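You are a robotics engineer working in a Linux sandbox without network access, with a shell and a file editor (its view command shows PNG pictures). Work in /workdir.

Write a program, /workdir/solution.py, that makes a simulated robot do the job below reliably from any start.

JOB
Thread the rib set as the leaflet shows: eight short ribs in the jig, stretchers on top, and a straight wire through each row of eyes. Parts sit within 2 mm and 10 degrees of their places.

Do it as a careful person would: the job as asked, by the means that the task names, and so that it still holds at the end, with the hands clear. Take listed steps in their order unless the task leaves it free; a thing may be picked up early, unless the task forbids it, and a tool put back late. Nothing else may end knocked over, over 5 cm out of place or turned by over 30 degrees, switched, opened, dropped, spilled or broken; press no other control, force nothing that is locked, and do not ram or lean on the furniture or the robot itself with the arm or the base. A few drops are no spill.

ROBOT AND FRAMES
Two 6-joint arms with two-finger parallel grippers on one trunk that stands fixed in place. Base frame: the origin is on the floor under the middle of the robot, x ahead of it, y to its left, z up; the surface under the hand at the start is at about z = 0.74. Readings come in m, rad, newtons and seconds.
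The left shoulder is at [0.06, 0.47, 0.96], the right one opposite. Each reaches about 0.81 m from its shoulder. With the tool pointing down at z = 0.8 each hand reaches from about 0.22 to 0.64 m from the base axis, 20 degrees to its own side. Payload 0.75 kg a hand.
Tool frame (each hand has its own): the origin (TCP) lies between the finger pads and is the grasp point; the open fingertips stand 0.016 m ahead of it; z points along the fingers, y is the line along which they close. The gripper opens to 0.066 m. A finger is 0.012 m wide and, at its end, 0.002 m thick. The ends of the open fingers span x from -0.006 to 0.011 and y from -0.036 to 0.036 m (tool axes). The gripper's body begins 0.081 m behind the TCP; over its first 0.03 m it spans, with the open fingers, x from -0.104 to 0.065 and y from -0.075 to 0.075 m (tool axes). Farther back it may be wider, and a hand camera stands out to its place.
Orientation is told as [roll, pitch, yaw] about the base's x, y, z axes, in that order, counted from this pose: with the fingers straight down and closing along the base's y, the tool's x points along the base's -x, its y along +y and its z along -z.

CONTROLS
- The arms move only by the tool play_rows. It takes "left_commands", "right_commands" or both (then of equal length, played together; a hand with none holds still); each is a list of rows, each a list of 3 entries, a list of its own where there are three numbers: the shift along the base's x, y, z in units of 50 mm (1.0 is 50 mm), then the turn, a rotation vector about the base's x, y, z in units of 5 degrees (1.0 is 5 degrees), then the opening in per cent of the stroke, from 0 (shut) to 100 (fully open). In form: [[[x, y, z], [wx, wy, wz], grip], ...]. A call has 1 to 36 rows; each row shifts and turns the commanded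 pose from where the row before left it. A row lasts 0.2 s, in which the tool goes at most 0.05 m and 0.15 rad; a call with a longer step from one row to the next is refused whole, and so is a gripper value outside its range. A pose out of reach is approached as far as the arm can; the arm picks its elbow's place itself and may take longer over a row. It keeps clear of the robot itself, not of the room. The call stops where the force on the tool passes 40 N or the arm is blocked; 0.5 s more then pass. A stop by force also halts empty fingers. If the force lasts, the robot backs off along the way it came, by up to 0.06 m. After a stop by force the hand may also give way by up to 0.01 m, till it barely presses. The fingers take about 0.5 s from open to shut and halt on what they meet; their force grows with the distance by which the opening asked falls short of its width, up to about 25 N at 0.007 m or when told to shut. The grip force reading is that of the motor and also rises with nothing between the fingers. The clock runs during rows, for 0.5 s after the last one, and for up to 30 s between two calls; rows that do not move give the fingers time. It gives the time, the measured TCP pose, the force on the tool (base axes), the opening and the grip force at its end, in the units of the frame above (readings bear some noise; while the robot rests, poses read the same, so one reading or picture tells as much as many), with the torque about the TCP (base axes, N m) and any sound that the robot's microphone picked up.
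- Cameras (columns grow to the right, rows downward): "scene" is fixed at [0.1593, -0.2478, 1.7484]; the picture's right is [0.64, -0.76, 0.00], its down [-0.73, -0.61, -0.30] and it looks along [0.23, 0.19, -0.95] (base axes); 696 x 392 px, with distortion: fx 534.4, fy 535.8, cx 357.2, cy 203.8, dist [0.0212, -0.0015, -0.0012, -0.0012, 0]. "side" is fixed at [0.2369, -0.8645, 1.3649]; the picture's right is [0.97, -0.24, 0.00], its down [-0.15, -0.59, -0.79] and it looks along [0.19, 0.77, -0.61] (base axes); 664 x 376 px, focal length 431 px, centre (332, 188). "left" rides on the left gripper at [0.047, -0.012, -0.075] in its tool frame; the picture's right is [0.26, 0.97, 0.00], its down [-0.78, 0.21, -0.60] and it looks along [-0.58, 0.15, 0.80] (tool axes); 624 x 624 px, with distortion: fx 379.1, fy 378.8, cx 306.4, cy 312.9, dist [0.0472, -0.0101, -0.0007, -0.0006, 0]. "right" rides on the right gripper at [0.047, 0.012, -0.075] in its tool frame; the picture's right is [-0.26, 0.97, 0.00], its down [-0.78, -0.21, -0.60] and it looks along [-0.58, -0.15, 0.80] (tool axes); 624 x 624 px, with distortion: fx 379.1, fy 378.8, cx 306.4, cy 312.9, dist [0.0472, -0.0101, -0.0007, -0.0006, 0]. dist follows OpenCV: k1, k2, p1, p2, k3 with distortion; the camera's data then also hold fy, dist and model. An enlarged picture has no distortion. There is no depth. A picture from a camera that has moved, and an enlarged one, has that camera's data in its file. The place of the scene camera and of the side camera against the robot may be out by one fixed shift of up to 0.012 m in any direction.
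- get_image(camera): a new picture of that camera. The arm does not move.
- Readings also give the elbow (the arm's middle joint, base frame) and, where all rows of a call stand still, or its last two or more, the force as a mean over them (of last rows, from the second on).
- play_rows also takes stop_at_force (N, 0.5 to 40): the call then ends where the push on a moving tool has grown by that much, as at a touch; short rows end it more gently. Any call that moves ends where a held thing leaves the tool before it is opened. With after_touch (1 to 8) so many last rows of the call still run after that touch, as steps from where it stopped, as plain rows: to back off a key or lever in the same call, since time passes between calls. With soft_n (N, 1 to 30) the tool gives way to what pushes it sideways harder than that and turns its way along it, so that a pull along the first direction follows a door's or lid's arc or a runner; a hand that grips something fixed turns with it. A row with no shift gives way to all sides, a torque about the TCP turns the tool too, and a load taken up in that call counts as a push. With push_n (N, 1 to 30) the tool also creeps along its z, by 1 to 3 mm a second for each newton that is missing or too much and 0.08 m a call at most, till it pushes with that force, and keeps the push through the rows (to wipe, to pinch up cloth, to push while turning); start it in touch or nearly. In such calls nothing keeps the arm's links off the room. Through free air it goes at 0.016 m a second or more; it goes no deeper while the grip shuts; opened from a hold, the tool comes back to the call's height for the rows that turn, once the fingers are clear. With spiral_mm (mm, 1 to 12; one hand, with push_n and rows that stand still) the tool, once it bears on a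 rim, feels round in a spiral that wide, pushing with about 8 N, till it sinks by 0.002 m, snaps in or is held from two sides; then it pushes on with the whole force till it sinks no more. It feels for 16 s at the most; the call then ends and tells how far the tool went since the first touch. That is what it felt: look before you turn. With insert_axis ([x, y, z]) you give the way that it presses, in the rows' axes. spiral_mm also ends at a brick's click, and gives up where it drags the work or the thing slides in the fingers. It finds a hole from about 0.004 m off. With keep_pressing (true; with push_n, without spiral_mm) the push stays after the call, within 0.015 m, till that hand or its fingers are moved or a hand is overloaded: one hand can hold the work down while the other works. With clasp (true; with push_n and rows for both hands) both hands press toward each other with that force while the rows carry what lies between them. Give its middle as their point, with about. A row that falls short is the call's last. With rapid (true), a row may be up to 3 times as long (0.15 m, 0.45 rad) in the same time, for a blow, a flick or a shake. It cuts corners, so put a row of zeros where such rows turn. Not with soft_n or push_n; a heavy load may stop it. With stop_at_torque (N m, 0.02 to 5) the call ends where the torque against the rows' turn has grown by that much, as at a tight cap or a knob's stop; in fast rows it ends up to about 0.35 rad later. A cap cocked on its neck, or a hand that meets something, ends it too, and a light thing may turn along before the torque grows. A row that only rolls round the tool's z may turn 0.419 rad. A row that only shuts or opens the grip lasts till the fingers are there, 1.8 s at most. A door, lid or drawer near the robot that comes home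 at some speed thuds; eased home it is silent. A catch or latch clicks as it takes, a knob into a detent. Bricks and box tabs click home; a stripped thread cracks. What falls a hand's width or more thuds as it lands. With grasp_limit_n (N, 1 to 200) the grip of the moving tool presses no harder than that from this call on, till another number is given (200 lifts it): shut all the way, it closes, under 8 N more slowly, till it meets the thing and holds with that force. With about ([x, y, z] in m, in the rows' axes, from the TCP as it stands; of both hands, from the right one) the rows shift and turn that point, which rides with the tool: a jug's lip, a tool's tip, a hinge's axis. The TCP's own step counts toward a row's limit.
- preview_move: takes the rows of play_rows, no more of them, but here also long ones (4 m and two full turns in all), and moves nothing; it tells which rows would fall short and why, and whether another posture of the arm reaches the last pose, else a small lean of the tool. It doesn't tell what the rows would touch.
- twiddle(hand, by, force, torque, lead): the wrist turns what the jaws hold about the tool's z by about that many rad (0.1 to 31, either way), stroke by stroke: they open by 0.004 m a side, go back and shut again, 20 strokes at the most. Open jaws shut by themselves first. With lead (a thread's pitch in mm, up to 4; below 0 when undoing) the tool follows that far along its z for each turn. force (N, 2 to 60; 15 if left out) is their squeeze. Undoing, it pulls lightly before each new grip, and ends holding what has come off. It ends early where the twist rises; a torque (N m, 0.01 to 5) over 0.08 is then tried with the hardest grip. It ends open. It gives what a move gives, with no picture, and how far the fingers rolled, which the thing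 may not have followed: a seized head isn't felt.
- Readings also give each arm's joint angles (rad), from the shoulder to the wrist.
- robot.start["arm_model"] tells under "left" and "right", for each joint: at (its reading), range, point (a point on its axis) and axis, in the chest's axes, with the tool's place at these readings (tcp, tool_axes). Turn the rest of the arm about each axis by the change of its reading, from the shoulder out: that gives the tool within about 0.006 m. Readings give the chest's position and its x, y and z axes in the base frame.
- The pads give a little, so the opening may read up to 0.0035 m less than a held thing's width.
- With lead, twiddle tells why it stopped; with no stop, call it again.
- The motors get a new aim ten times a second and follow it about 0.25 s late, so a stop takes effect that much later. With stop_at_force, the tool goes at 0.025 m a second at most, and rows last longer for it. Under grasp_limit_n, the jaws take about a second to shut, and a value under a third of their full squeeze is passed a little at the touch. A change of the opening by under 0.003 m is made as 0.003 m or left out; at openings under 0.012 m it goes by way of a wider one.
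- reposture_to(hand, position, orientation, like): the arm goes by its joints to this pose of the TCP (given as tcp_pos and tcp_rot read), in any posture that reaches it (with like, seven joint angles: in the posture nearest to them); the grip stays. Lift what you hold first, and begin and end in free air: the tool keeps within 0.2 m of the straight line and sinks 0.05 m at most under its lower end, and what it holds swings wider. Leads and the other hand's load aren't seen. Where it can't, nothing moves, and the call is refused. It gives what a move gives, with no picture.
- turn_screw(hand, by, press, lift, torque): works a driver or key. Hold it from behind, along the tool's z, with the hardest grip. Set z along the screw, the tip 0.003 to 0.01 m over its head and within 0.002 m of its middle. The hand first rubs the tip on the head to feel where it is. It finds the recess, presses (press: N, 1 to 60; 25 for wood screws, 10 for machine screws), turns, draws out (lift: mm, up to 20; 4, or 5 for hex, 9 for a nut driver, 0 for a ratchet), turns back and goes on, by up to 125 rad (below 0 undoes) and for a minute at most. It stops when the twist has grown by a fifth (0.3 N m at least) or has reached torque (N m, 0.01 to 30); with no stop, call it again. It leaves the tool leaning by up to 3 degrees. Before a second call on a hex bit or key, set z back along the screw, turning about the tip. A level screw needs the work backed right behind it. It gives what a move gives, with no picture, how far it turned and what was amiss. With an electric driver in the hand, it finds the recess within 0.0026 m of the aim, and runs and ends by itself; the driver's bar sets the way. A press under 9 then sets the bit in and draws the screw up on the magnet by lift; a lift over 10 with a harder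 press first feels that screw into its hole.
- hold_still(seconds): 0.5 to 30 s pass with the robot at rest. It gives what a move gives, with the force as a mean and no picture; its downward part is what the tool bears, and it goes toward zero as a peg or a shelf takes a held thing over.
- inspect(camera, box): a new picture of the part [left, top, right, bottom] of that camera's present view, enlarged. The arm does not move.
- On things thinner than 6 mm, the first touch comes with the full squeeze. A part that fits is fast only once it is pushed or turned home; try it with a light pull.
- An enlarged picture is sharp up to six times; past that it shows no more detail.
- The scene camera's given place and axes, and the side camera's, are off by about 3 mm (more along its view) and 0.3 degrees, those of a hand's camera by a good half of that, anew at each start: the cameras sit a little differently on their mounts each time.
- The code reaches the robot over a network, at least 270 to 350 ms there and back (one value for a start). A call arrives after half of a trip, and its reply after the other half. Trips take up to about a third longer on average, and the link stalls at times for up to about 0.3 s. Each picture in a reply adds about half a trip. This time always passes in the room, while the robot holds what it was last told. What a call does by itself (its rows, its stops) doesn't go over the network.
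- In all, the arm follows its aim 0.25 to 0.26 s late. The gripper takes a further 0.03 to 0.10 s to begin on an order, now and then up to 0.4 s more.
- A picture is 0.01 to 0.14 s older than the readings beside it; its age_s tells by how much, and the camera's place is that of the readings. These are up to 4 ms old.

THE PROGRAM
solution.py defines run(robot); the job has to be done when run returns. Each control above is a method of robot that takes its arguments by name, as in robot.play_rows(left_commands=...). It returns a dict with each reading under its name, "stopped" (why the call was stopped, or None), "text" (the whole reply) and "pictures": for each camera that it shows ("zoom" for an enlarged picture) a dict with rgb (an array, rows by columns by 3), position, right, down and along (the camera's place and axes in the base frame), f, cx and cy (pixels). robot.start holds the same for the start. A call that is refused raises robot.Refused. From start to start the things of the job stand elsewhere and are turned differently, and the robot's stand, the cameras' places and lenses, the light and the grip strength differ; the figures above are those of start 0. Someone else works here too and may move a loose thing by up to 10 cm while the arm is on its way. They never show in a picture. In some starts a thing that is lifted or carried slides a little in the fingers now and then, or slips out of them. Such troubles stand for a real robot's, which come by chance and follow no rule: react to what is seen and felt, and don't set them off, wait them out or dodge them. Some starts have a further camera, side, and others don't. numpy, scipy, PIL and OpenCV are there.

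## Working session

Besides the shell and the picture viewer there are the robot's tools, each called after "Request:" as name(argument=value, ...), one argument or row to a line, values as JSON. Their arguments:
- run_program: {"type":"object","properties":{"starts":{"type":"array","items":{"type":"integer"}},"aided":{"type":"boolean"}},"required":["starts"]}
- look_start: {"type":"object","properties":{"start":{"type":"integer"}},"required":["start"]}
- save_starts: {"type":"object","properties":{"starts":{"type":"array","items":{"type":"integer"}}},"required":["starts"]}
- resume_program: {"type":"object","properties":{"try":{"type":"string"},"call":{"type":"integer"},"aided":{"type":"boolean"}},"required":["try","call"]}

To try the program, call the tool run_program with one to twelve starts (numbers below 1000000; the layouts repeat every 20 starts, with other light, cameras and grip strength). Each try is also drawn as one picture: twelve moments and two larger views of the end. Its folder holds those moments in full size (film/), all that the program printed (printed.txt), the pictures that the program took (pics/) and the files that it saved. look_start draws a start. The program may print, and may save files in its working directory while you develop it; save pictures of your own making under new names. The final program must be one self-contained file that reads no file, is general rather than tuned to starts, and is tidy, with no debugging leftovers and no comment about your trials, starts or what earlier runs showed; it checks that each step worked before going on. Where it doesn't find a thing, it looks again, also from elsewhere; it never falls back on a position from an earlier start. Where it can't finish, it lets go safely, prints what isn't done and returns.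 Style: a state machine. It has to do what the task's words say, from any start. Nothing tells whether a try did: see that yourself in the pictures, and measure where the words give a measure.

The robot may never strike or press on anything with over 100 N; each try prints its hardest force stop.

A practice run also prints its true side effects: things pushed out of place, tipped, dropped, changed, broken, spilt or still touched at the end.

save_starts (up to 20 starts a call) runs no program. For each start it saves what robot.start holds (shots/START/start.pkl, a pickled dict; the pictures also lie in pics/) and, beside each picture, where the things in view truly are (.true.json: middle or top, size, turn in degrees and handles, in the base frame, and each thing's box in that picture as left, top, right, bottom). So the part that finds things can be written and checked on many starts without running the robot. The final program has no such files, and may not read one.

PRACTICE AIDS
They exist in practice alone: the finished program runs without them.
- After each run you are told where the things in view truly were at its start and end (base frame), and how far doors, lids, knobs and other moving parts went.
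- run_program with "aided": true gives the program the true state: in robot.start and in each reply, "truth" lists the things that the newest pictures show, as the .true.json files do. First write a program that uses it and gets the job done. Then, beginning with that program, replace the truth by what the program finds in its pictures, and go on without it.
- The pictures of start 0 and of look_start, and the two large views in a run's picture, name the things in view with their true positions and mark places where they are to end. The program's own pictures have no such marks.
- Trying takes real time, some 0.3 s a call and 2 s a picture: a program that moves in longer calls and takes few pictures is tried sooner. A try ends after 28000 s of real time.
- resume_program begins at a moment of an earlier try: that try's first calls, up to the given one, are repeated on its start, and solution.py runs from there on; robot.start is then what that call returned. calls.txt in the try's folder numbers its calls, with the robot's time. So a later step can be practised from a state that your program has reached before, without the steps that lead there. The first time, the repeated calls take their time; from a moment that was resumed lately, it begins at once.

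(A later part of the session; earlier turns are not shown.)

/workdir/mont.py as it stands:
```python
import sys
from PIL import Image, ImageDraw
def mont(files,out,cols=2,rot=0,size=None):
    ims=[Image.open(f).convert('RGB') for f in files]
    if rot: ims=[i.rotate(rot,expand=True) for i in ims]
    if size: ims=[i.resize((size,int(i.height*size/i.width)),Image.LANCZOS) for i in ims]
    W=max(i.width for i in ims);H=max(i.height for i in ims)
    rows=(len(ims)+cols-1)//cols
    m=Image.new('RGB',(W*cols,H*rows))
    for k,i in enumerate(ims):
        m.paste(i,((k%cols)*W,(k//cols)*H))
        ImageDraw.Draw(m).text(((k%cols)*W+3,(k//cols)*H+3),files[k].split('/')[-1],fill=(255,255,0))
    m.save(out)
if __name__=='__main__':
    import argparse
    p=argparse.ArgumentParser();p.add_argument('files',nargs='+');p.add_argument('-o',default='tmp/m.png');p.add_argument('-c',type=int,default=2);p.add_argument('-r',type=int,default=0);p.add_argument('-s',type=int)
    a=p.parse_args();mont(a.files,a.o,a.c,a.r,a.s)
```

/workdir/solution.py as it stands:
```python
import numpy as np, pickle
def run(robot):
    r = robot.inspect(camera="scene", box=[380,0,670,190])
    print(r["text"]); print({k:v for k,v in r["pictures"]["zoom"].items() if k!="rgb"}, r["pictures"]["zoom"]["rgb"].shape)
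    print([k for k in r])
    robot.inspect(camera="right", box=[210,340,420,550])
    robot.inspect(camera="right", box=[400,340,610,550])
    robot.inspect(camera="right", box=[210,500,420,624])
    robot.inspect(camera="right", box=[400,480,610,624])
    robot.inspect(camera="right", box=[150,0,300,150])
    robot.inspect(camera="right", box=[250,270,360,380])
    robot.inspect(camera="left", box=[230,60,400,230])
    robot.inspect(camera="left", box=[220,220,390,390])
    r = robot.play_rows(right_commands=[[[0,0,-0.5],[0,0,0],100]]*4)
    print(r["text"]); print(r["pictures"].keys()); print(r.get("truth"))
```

View /workdir/tmp/m1.png

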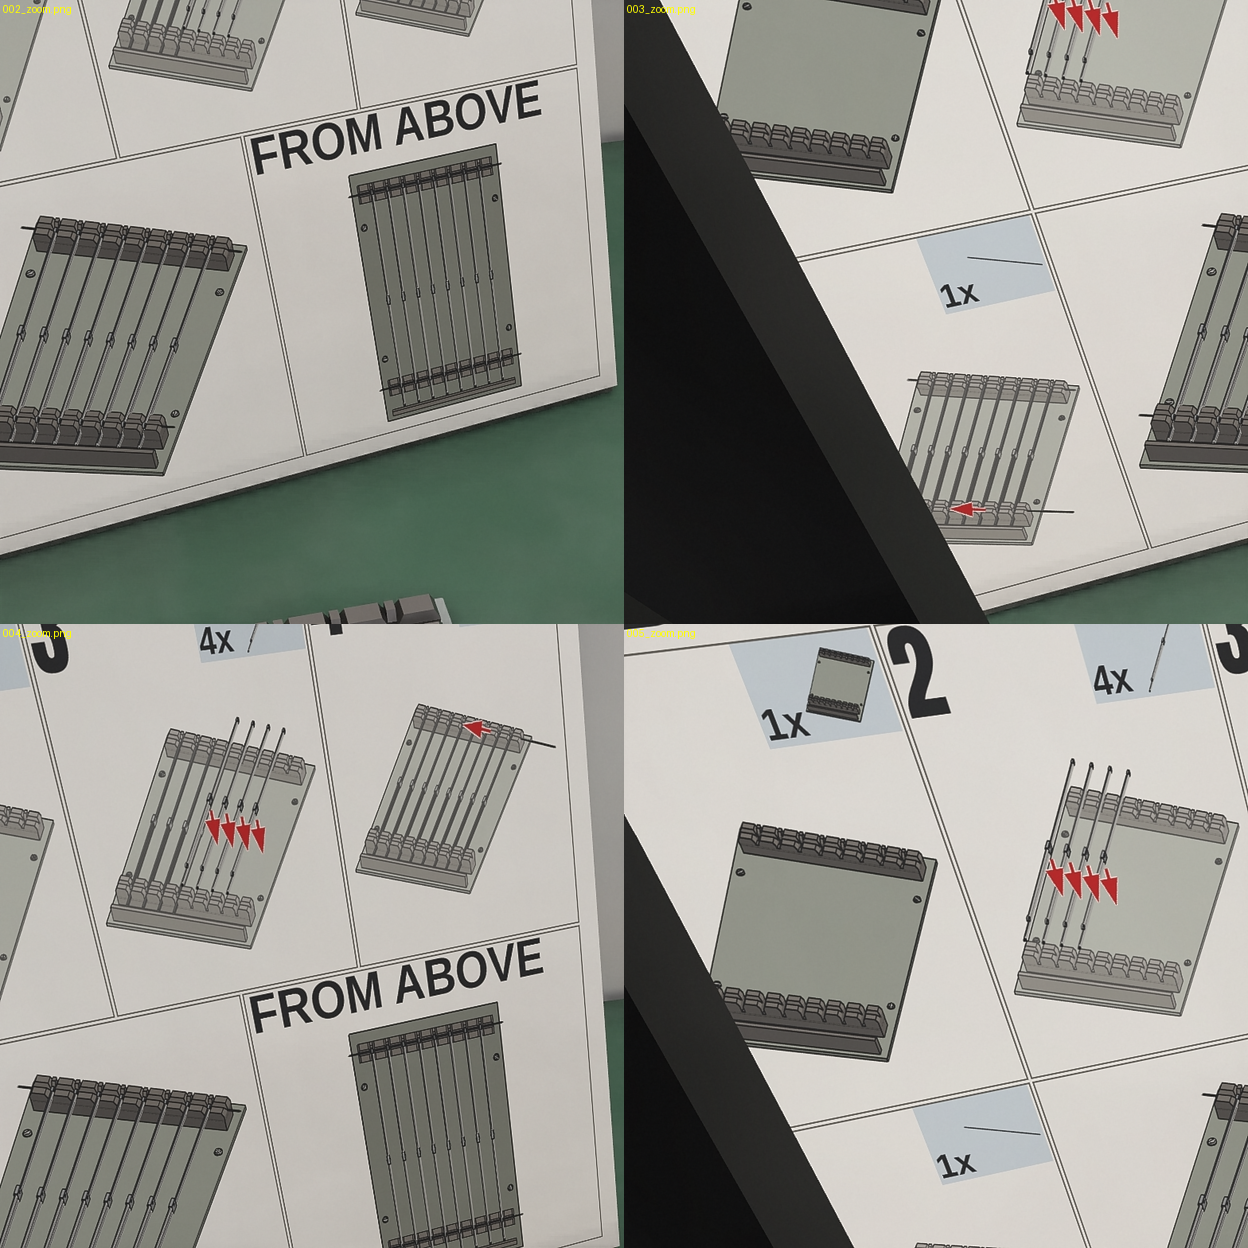

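View /workdir/tmp/m2.png

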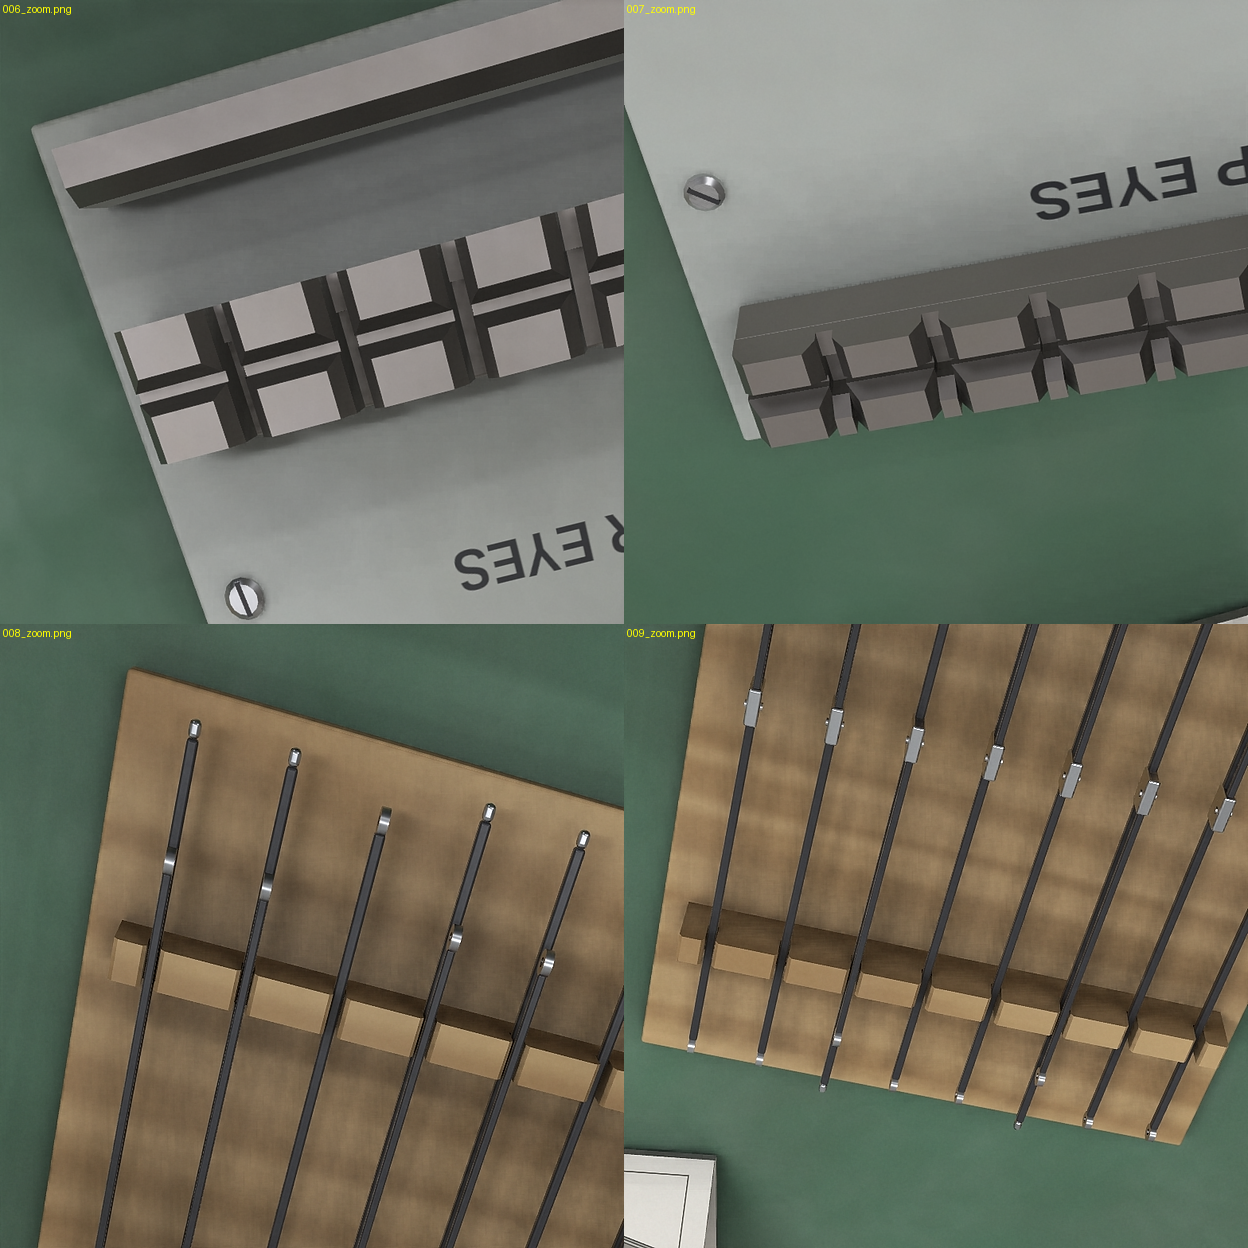

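```bash
cd /workdir; cat > devlib.py <<'EOF'
import numpy as np, pickle, time
from scipy.spatial.transform import Rotation as Rot
R0=np.diag([-1.,1,-1])
def rpy(r,p,y): return Rot.from_euler('xyz',np.radians([r,p,y])).as_matrix()@R0
class Dev:
    def __init__(s,robot):
        s.robot=robot; s.last=robot.start; s.grip={'left':100,'right':100}; s.log=[]
        s.cmd={h:s.pose(h) for h in ('left','right')}
        s.n=0
    def pose(s,h):
        return np.array(s.last[h+'_tcp_pos']), Rot.from_euler('xyz',s.last[h+'_tcp_rot']).as_matrix()@R0
    def rec(s,kind,r,**kw):
        s.n+=1
        s.log.append(dict(n=s.n,kind=kind,r={k:v for k,v in r.items() if k!='pictures'},cmd={h:(c[0].copy(),c[1].copy()) for h,c in s.cmd.items()},**kw))
    def save(s): pickle.dump(s.log,open('log.pkl','wb'))
    def rows(s,h,rows,**kw):
        r=s.robot.play_rows(**{h+'_commands':rows},**kw); s.last=r; s.rec('rows',r,h=h,rows=rows)
        if r['stopped']: print('STOP',r['stopped'])
        return r
    def goto(s,h,p=None,R=None,grip=None,step=0.03,astep=0.1,still=0,**kw):
        p0,Rc=s.cmd[h]
        p=p0 if p is None else np.array(p,float); R=Rc if R is None else R
        if grip is not None: s.grip[h]=grip
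        d=p-p0; w=Rot.from_matrix(R@Rc.T).as_rotvec()
        n=int(max(1,np.ceil(np.linalg.norm(d)/step),np.ceil(np.linalg.norm(w)/astep)))
        rows=[[list(map(float,d/n/0.05)),list(map(float,np.degrees(w)/n/5)),s.grip[h]]]*n+[[[0,0,0],[0,0,0],s.grip[h]]]*still
        s.cmd[h]=(p.copy(),R.copy())
        for i in range(0,len(rows),36): r=s.rows(h,rows[i:i+36],**kw)
        return r
    def err(s,h):
        p,R=s.pose(h); pc,Rc=s.cmd[h]
        return np.round((p-pc)*1000,1), np.round(np.degrees(Rot.from_matrix(R@Rc.T).as_rotvec()),2)
    def pic(s,cam,tag=''):
        r=s.robot.get_image(camera=cam); s.rec('pic',r,cam=cam,tag=tag); print(s.n,'pic',cam,tag); return r['pictures'][cam]
    def zoom(s,cam,box,tag=''):
        r=s.robot.inspect(camera=cam,box=[int(b) for b in box]); s.rec('zoom',r,cam=cam,tag=tag,box=box); print(s.n,'zoom',cam,tag); return r['pictures']['zoom']
    def campose(s,h):
        p,R=s.pose(h); sg=1 if h=='right' else -1
        C=np.array([[-0.26*sg,0.97,0],[-0.78,-0.21*sg,-0.6],[-0.58,-0.15*sg,0.8]]).T
        return p+R@np.array([0.047,0.012*sg,-0.075]),R@C
    def zoom_at(s,h,X,half=80,tag=''):
        c,C=s.campose(h); q=C.T@(np.array(X)-c); u=379*q[0]/q[2]+306; v=379*q[1]/q[2]+313
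        u=np.clip(u,half,624-half); v=np.clip(v,half,624-half)
        return s.zoom(h,[u-half,v-half,u+half,v+half],tag)
EOF
cat > e1.py <<'EOF'
def run(robot):
    d=Dev(robot)
    def go(h,p,R):
        d.goto(h,p,R,still=1); print(h,p,d.err(h))
    # right hand around the jig
    go('right',[0.33,-0.17,0.86],rpy(0,0,0)); d.pic('right','near comb top'); d.zoom_at('right',[0.295,-0.19,0.77],110)
    go('right',[0.33,-0.20,0.81],rpy(0,0,0)); d.pic('right','near comb top'); d.zoom_at('right',[0.295,-0.2,0.77],110)
    go('right',[0.30,-0.25,0.80],rpy(0,0,90)); d.pic('right','near comb from right'); d.zoom_at('right',[0.295,-0.21,0.76],70)
    go('right',[0.30,-0.25,0.775],rpy(0,-30,90)); d.pic('right','near comb from right low'); d.zoom_at('right',[0.295,-0.21,0.76],70); d.zoom_at('right',[0.265,-0.21,0.76],70)
    go('right',[0.30,-0.25,0.83],rpy(0,-10,90))
    go('right',[0.545,-0.25,0.83],rpy(0,-10,90))
    go('right',[0.545,-0.25,0.78],rpy(0,-30,90)); d.pic('right','far comb from right low'); d.zoom_at('right',[0.55,-0.21,0.76],70)
    go('right',[0.545,-0.22,0.82],rpy(0,0,90)); d.pic('right','far comb from right'); d.zoom_at('right',[0.55,-0.21,0.76],70)
    go('right',[0.50,-0.18,0.82],rpy(0,0,0))
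    go('right',[0.49,-0.18,0.785],rpy(0,-25,0)); d.pic('right','far comb from inside'); d.zoom_at('right',[0.54,-0.19,0.76],80)
    go('right',[0.49,-0.18,0.84],rpy(0,0,0))
    go('right',[0.56,-0.19,0.82],rpy(0,10,0)); d.pic('right','far comb from top'); d.zoom_at('right',[0.55,-0.19,0.76],90)
    go('right',[0.40,-0.18,0.84],rpy(0,0,90))
    go('right',[0.36,-0.18,0.82],rpy(0,0,170))
    go('right',[0.35,-0.18,0.785],rpy(0,-25,170)); d.pic('right','near comb from inside'); d.zoom_at('right',[0.305,-0.19,0.76],80)
    go('right',[0.36,-0.18,0.84],rpy(0,0,170))
    go('right',[0.36,-0.18,0.84],rpy(0,0,90))
    # ribs seen from the right
    go('right',[0.30,0.0,0.84],rpy(0,0,90))
    go('right',[0.29,0.02,0.795],rpy(0,-25,90)); d.pic('right','rib tip'); d.zoom_at('right',[0.28,0.061,0.764],90)
    go('right',[0.40,0.02,0.785],rpy(0,-25,90)); d.pic('right','rib mid'); d.zoom_at('right',[0.41,0.061,0.764],80)
    go('right',[0.40,0.02,0.81],rpy(0,-25,90))
    go('right',[0.51,0.02,0.81],rpy(0,-25,90))
    go('right',[0.51,0.025,0.785],rpy(0,-25,90)); d.pic('right','rib eye'); d.zoom_at('right',[0.535,0.061,0.764],80)
    go('right',[0.45,0.0,0.86],rpy(0,0,90))
    go('right',[0.40,-0.33,0.86],rpy(0,0,0))
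    go('right',[0.385,-0.34,0.80],rpy(0,0,0)); d.pic('right','wire holder'); d.zoom_at('right',[0.41,-0.33,0.757],100)
    go('right',[0.40,-0.33,0.86],rpy(0,0,0))
    d.save()
EOF
cat devlib.py e1.py > solution.py
```

```text
(no output)
```

Request:
run_program(
  starts=[0],
)

```text
start 0: the program ran to its end; ended at 77 s after 54 calls; force stops 0; side effects: none; picture: runs/003_start0/film.png
truly, at the start (base frame, m): threading jig middle [0.41, -0.115, 0.756], turned -90.0 degrees; short black rib middle [0.407, 0.229, 0.764], turned -90.0 degrees; short black rib middle [0.407, 0.205, 0.764], turned -90.0 degrees; short black rib middle [0.413, 0.181, 0.764], turned 90.0 degrees; short black rib middle [0.407, 0.157, 0.764], turned -90.0 degrees; short black rib middle [0.407, 0.133, 0.764], turned -90.0 degrees; short black rib middle [0.413, 0.109, 0.764], turned 90.0 degrees; short black rib middle [0.407, 0.085, 0.764], turned -90.0 degrees; short black rib middle [0.407, 0.061, 0.764], turned -90.0 degrees; straight wire middle [0.401, -0.405, 0.759], turned -110.0 degrees; straight wire middle [0.367, -0.392, 0.759], turned -110.0 degrees; long rib holder middle [0.41, 0.145, 0.754], turned -90.0 degrees; wire holder middle [0.384, -0.399, 0.75], turned -110.0 degrees
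truly, at the end (base frame, m): threading jig middle [0.41, -0.115, 0.756], turned -90.0 degrees; short black rib middle [0.407, 0.229, 0.764], turned -90.0 degrees; short black rib middle [0.407, 0.205, 0.764], turned -90.0 degrees; short black rib middle [0.413, 0.181, 0.764], turned 90.0 degrees; short black rib middle [0.407, 0.157, 0.764], turned -90.0 degrees; short black rib middle [0.407, 0.133, 0.764], turned -90.0 degrees; short black rib middle [0.413, 0.109, 0.764], turned 90.0 degrees; short black rib middle [0.407, 0.085, 0.764], turned -90.0 degrees; short black rib middle [0.407, 0.061, 0.764], turned -90.0 degrees; straight wire middle [0.401, -0.405, 0.759], turned -110.0 degrees; straight wire middle [0.367, -0.392, 0.759], turned -110.0 degrees; wire holder middle [0.384, -0.399, 0.75], turned -110.0 degrees; long rib holder middle [0.41, 0.145, 0.754], turned -90.0 degrees; rib set leaflet middle [0.742, -0.116, 0.873], turned -81.0 degrees; white tray middle [0.745, -0.565, 0.755], turned -90.0 degrees
from right
9 zoom right 
right [0.3, -0.25, 0.775] (array([-1.1,  0.7,  8. ]), array([0.48, 0.94, 0.85]))
11 pic right near comb from right low
12 zoom right 
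13 zoom right 
right [0.3, -0.25, 0.83] (array([-6.1, -5.5, -0.3]), array([-0.42,  2.66, -0.22]))
right [0.545, -0.25, 0.83] (array([-7. , -0.1,  0.4]), array([ 0.44,  2.48, -0.06]))
right [0.545, -0.25, 0.78] (array([-2.7,  1.4,  4.2]), array([0.32, 1.48, 0.24]))
17 pic right far comb from right low
18 zoom right 
right [0.545, -0.22, 0.82] (array([-5. , -2.7, -0.7]), array([0.28, 2.46, 0.13]))
20 pic right far comb from right
21 zoom right 
right [0.5, -0.18, 0.82] (array([ -3.7,  -4.6, -10.1]), array([-0.11,  0.97,  0.  ]))
right [0.49, -0.18, 0.785] (array([-3.7, -5.2, -8.4]), array([-0.26,  0.99,  0.28]))
24 pic right far comb from inside
25 zoom right 
right [0.49, -0.18, 0.84] (array([-6.4, -1.2,  0.6]), array([ 0.11,  0.29, -0.  ]))
right [0.56, -0.19, 0.82] (array([-5.1, -1.1, -2.1]), array([ 0.17,  0.49, -0.09]))
28 pic right far comb from top
29 zoom right 
right [0.4, -0.18, 0.84] (array([-1.9, -4.2, -4. ]), array([-0.5 ,  2.47, -0.63]))
right [0.36, -0.18, 0.82] (array([-2.7, -4.2, -1.6]), array([-2.05,  2.13, -0.94]))
right [0.35, -0.18, 0.785] (array([-6.4, -2.9,  5.3]), array([-1.59,  1.37,  0.46]))
33 pic right near comb from inside
34 zoom right 
right [0.36, -0.18, 0.84] (array([-2.4, -3.3, -1.2]), array([-1.91,  2.37,  0.04]))
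right [0.36, -0.18, 0.84] (array([-4.8, -1.4, -1.8]), array([-0.41,  2.4 ,  0.52]))
right [0.3, 0.0, 0.84] (array([-2.7, -5.7,  0.7]), array([-0.52,  1.83,  0.29]))
right [0.29, 0.02, 0.795] (array([-6.4, -4.1, -8.1]), array([-1.22,  1.88,  0.58]))
39 pic right rib tip
40 zoom right 
right [0.4, 0.02, 0.785] (array([-5.4, -4.1, -1.5]), array([-0.41,  1.88,  0.07]))
42 pic right rib mid
43 zoom right 
right [0.4, 0.02, 0.81] (array([ -8.6,  -6.7, -18.4]), array([-1.56,  2.83,  0.88]))
right [0.51, 0.02, 0.81] (array([-10.8,  -2.6,  -3.8]), array([-0.42,  2.08,  0.74]))
right [0.51, 0.025, 0.785] (array([-8.3, -6.7, 11.1]), array([-0.07,  1.66,  0.16]))
47 pic right rib eye
48 zoom right 
right [0.45, 0.0, 0.86] (array([  7.7,  -1. , -21.5]), array([7.22, 1.89, 0.13]))
right [0.4, -0.33, 0.86] (array([  5.9,   4.5, -12.6]), array([ 0.15, -7.22,  0.58]))
right [0.385, -0.34, 0.8] (array([ 7.5,  5.4, -6.1]), array([ 0.45, -8.19,  0.72]))
52 pic right wire holder
53 zoom right 
right [0.4, -0.33, 0.86] (array([  1.8,  -0.9, -16.5]), array([-0.29, -6.59, -0.13]))
```

```bash
cd /workdir; ls runs/003_start0 runs/003_start0/pics | head -20; head -12 runs/003_start0/printed.txt; python3 -c "
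import pickle,numpy as np
L=pickle.load(open('runs/003_start0/log.pkl','rb'))
for e in L:
    if e['kind']=='rows':
        r=e['r']; print(e['n'],len(e['rows']),r['time'],np.round(e['cmd']['right'][0],3),r['right_tcp_pos'],r['right_tcp_rot'],r['right_contact_force'],r['right_joint angles'],r['stopped'])
print(L[-1]['r']['text'])
print([ (e['n'],[k for k in e['r'] if k not in L[0]['r']]) for e in L if e['kind']=='rows'])
"
P=runs/003_start0/pics; python3 mont.py $P/002_right.png $P/003_zoom.png $P/005_right.png $P/006_zoom.png $P/008_right.png $P/009_zoom.png -c 3 -r 180 -o tmp/m1.png;  python3 mont.py $P/011_right.png $P/012_zoom.png $P/013_zoom.png $P/017_right.png $P/018_zoom.png $P/021_zoom.png -c 3 -r 180 -o tmp/m2.png
```

```text
runs/003_start0:
calls.txt
film
film.png
log.pkl
pics
printed.txt
solution.py

runs/003_start0/pics:
000_left.json
000_left.png
000_right.json
000_right.png
000_scene.json
000_scene.png
000_side.json
000_side.png
002_right.json
002_right.png
right [0.33, -0.17, 0.86] (array([-0.9,  0.2,  6.3]), array([ 0.52, -0.52, -0.11]))
2 pic right near comb top
3 zoom right 
right [0.33, -0.2, 0.81] (array([-0.9,  0. ,  8.1]), array([ 0.57, -0.52, -0.11]))
5 pic right near comb top
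6 zoom right 
right [0.3, -0.25, 0.8] (array([-4.6,  0. ,  2.6]), array([-0.23,  2.12, -0.22]))
8 pic right near comb from right
9 zoom right 
right [0.3, -0.25, 0.775] (array([-1.1,  0.7,  8. ]), array([0.48, 0.94, 0.85]))
11 pic right near comb from right low
12 zoom right 
1 7 2.1 [ 0.33 -0.17  0.86] [0.3291, -0.1698, 0.8663] [0.009, -0.009, -0.002] [0.5, 0.4, 2.3] [0.84, 0.309, 0.0, 1.831, 0.002, 0.991, 0.84] None
4 3 4.5 [ 0.33 -0.2   0.81] [0.3291, -0.2, 0.8181] [0.01, -0.009, -0.002] [0.5, -0.2, 1.4] [0.785, 0.349, 0.0, 1.969, 0.003, 0.812, 0.784] None
7 17 9.7 [ 0.3  -0.25  0.8 ] [0.2954, -0.25, 0.8026] [0.037, 0.004, 1.567] [1.8, 2.4, -2.3] [0.738, 0.269, 0.0, 2.183, 0.031, 0.721, -0.853] None
10 7 12.9 [ 0.3   -0.25   0.775] [0.2989, -0.2493, 0.783] [0.019, -0.532, 1.576] [0.4, 0.7, 2.9] [0.456, 0.305, 0.0, 2.41, 1.22, 0.518, -2.241] None
14 5 16.2 [ 0.3  -0.25  0.83] [0.2939, -0.2555, 0.8297] [0.047, -0.167, 1.559] [-0.3, 0.0, -2.0] [0.641, 0.141, 0.0, 2.262, 0.255, 0.689, -1.117] None
15 10 19.1 [ 0.545 -0.25   0.83 ] [0.538, -0.2501, 0.8304] [0.044, -0.182, 1.562] [-5.3, -1.6, -0.4] [0.361, 0.728, 0.0, 1.248, 0.202, 1.15, -1.286] None
16 5 20.9 [ 0.545 -0.25   0.78 ] [0.5423, -0.2486, 0.7842] [0.03, -0.529, 1.56] [0.9, 0.3, 1.5] [0.243, 0.794, 0.0, 1.384, 0.649, 0.962, -1.707] None
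19 7 24.1 [ 0.545 -0.22   0.82 ] [0.54, -0.2227, 0.8193] [0.043, -0.005, 1.573] [-5.5, -3.6, 0.5] [0.468, 0.841, 0.0, 1.056, 0.024, 1.281, -1.114] None
22 17 29.3 [ 0.5  -0.18  0.82] [0.4963, -0.1846, 0.8099] [-0.002, 0.017, 0.0] [6.3, 4.1, -1.2] [0.576, 0.77, 0.0, 1.229, 0.01, 1.159, 0.571] None
23 6 31.3 [ 0.49  -0.18   0.785] [0.4863, -0.1852, 0.7766] [-0.005, -0.419, 0.007] [3.5, 2.8, -2.5] [0.691, 0.648, 0.0, 1.674, -0.52, 0.553, 1.093] None
26 6 34.3 [ 0.49 -0.18  0.84] [0.4836, -0.1812, 0.8406] [0.002, 0.005, 0.0] [-4.2, -2.9, 1.0] [0.597, 0.686, 0.0, 1.276, 0.005, 1.185, 0.595] None
27 4 35.9 [ 0.56 -0.19  0.82] [0.5549, -0.1911, 0.8179] [0.003, 0.183, -0.001] [-7.3, -3.1, 0.2] [0.482, 1.175, 0.0, 0.417, 0.089, 1.709, 0.489] None
30 17 41.1 [ 0.4  -0.18  0.84] [0.3981, -0.1842, 0.836] [0.043, 0.009, 1.56] [3.5, 3.5, -1.5] [0.691, 0.501, 0.0, 1.628, 0.024, 1.052, -0.881] None
31 15 45.0 [ 0.36 -0.18  0.82] [0.3573, -0.1842, 0.8184] [0.042, -0.03, 2.95] [2.5, 3.6, -2.2] [0.766, 0.459, 0.0, 1.775, -0.002, 0.96, -2.185] None
32 6 47.0 [ 0.35  -0.18   0.785] [0.3436, -0.1829, 0.7903] [0.035, -0.455, 2.96] [-3.8, -1.8, 1.0] [0.642, 0.663, 0.0, 1.593, 0.319, 1.248, -2.485] None
35 6 50.0 [ 0.36 -0.18  0.84] [0.3576, -0.1833, 0.8388] [0.04, -0.035, 2.967] [3.2, 3.2, -1.7] [0.764, 0.422, 0.0, 1.756, 0.005, 1.018, -2.206] None
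36 15 53.8 [ 0.36 -0.18  0.84] [0.3552, -0.1814, 0.8382] [0.042, 0.007, 1.58] [2.5, 2.4, -2.3] [0.763, 0.412, 0.0, 1.773, 0.026, 0.993, -0.833] None
37 8 56.3 [0.3  0.   0.84] [0.2973, -0.0057, 0.8407] [0.032, 0.009, 1.576] [-3.1, -4.9, 0.4] [1.089, 0.73, 0.0, 1.192, 0.024, 1.243, -0.496] None
38 6 58.3 [0.29  0.02  0.795] [0.2836, 0.0159, 0.7869] [0.036, -0.415, 1.566] [2.7, 5.0, -2.4] [1.054, 0.67, 0.0, 1.581, 0.428, 0.583, -0.841] None
41 5 61.1 [0.4   0.02  0.785] [0.3946, 0.0159, 0.7835] [0.036, -0.429, 1.557] [-3.9, -4.9, 2.0] [0.869, 0.857, 0.0, 1.225, 0.424, 0.789, -0.956] None
44 2 63.3 [0.4  0.02 0.81] [0.3914, 0.0133, 0.7916] [0.054, -0.409, 1.564] [-0.8, -0.6, -2.4] [0.869, 0.845, 0.0, 1.21, 0.405, 0.843, -0.942] None
45 5 64.9 [0.51 0.02 0.81] [0.4992, 0.0174, 0.8062] [0.04, -0.429, 1.567] [-6.1, -4.7, 1.2] [0.735, 1.236, 0.0, 0.382, 0.356, 1.272, -0.902] None
46 2 66.0 [0.51  0.025 0.785] [0.5017, 0.0183, 0.7961] [0.032, -0.435, 1.56] [0.9, 0.4, 0.8] [0.735, 1.246, 0.0, 0.4, 0.356, 1.236, -0.906] None
49 6 68.7 [0.45 0.   0.86] [0.4577, -0.001, 0.8385] [0.033, -0.126, 1.571] [-2.5, -2.6, 0.3] [0.833, 1.211, 0.0, 0.269, 0.108, 1.59, -0.735] None
50 17 73.0 [ 0.4  -0.33  0.86] [0.4059, -0.3255, 0.8474] [0.002, -0.126, 0.01] [3.3, 1.5, -0.3] [0.422, 0.22, 0.0, 2.056, -0.07, 0.752, 0.459] None
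51 4 74.6 [ 0.385 -0.34   0.8  ] [0.3925, -0.3346, 0.7939] [0.007, -0.143, 0.012] [0.2, 0.8, 1.8] [0.414, 0.307, 0.0, 2.171, -0.094, 0.532, 0.478] None
54 4 77.2 [ 0.4  -0.33  0.86] [0.4018, -0.3309, 0.8435] [-0.005, -0.115, -0.002] [-0.6, -0.2, -2.4] [0.414, 0.218, 0.0, 2.073, -0.075, 0.749, 0.468] None
time: 77.2
left_tcp_pos: [0.2757, 0.0877, 1.0617]
left_tcp_rot: [0.023, 0.012, -0.003]
left_contact_force: [0.0, 0.0, -0.7]
left_wrist_torque: [0.03, 0.01, -0.02]
left_gripper_width: 0.066
left_finger_force: 0.1
left_joint angles: [1.058, 0.302, 0.0, 1.161, 0.0, 1.705, 1.052]
left_elbow: [0.1321, 0.3432, 1.2289]
right_tcp_pos: [0.4018, -0.3309, 0.8435]
right_tcp_rot: [-0.005, -0.115, -0.002]
right_contact_force: [-0.6, -0.2, -2.4]
right_wrist_torque: [-0.01, -0.05, -0.04]
right_gripper_width: 0.066
right_finger_force: 0.2
right_joint angles: [0.414, 0.218, 0.0, 2.073, -0.075, 0.749, 0.468]
right_elbow: [0.1731, -0.4199, 1.24]
right joints allow a turn about the tool's z of: [2.618, -3.491]
chest position: [-0.0001, 0.0, 0.96]
chest axes: [[1.0, 0.0, 0.0], [0.0, 1.0, 0.0], [0.0, 0.0, 1.0]]
[(1, []), (4, []), (7, []), (10, []), (14, []), (15, []), (16, []), (19, []), (22, []), (23, []), (26, []), (27, []), (30, []), (31, []), (32, []), (35, []), (36, []), (37, []), (38, []), (41, []), (44, []), (45, ['right hand out of reach, approached as far as the arm can']), (46, ['right hand out of reach, approached as far as the arm can']), (49, ['right hand out of reach, approached as far as the arm can']), (50, []), (51, []), (54, [])]Traceback (most recent call last):
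  File "/workdir/mont.py", line 17, in <module>
    a=p.parse_args();mont(a.files,a.o,a.c,a.r,a.s)
                     ~~~~^^^^^^^^^^^^^^^^^^^^^^^^^
  File "/workdir/mont.py", line 4, in mont
    ims=[Image.open(f).convert('RGB') for f in files]
         ~~~~~~~~~~^^^
    fp = builtins.open(filename, "rb")
FileNotFoundError: [Errno 2] No such file or directory: 'runs/003_start0/pics/008_right.png'
Traceback (most recent call last):
  File "/workdir/mont.py", line 17, in <module>
    a=p.parse_args();mont(a.files,a.o,a.c,a.r,a.s)
                     ~~~~^^^^^^^^^^^^^^^^^^^^^^^^^
  File "/workdir/mont.py", line 4, in mont
    ims=[Image.open(f).convert('RGB') for f in files]
         ~~~~~~~~~~^^^
FileNotFoundError: [Errno 2] No such file or directory: 'runs/003_start0/pics/011_right.png'
```

View /workdir/tmp/m1.png

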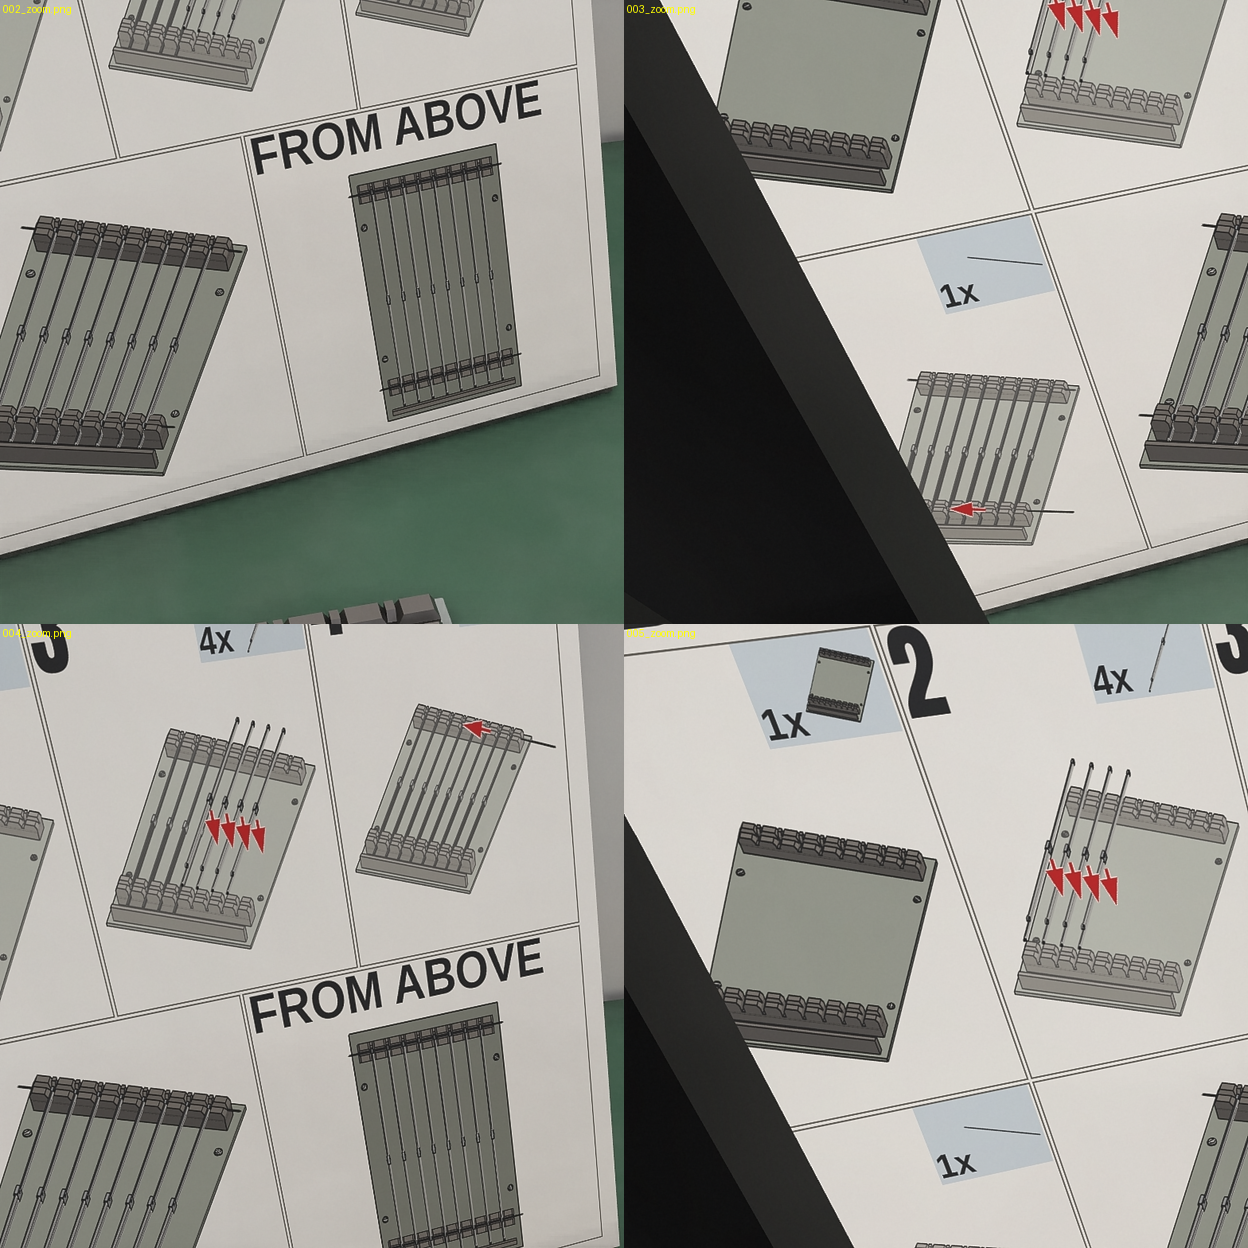

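View /workdir/tmp/m2.png

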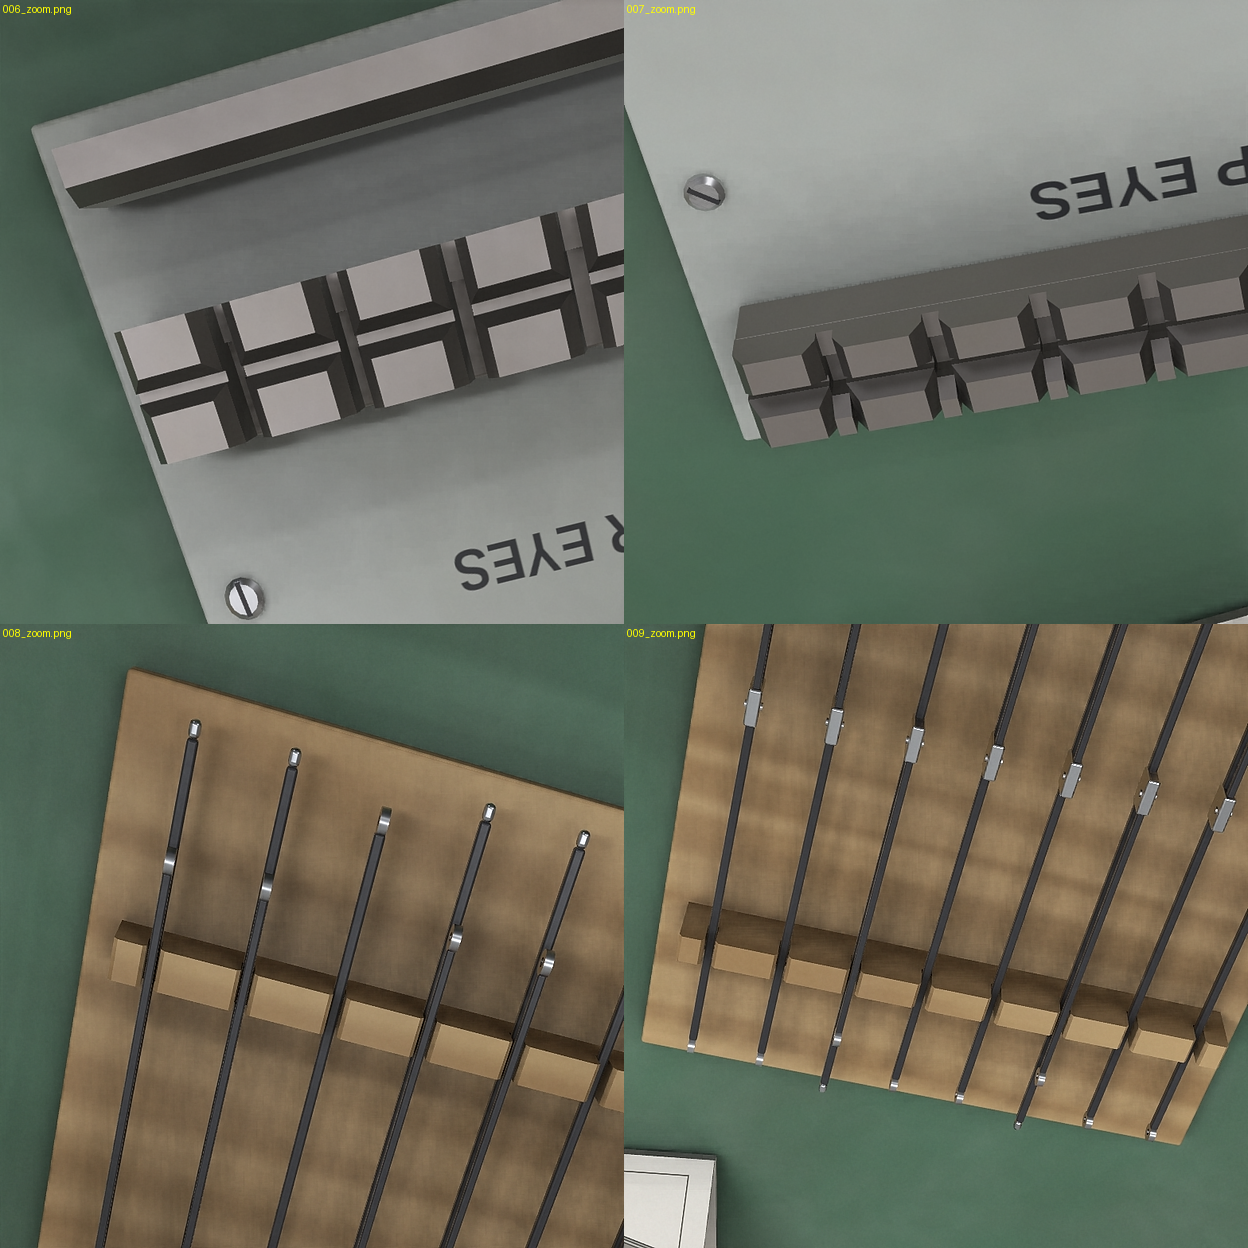

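```bash
cd /workdir; ls runs/003_start0/pics | grep png | tr '\n' ' '; rm tmp/m1.png tmp/m2.png
```

```text
000_left.png 000_right.png 000_scene.png 000_side.png 002_right.png 003_zoom.png 005_right.png 006_zoom.png 009_right.png 010_zoom.png 013_right.png 014_zoom.png 015_zoom.png 020_right.png 021_zoom.png 024_right.png 025_zoom.png 029_right.png 030_zoom.png 034_right.png 035_zoom.png 041_right.png 042_zoom.png 048_right.png 049_zoom.png 052_right.png 053_zoom.png 058_right.png 059_zoom.png 064_right.png 065_zoom.png 
```

```bash
cd /workdir; P=runs/003_start0/pics; python3 mont.py $P/005_right.png $P/006_zoom.png $P/010_zoom.png $P/013_right.png $P/014_zoom.png $P/015_zoom.png -c 3 -r 180 -o tmp/m1.png;  python3 mont.py  $P/021_zoom.png $P/025_zoom.png $P/030_zoom.png $P/035_zoom.png $P/042_zoom.png $P/065_zoom.png -c 3 -r 180 -o tmp/m2.png; python3 mont.py  $P/049_zoom.png $P/053_zoom.png $P/059_zoom.png -c 3 -r 180 -o tmp/m3.png
```

```text
(no output)
```

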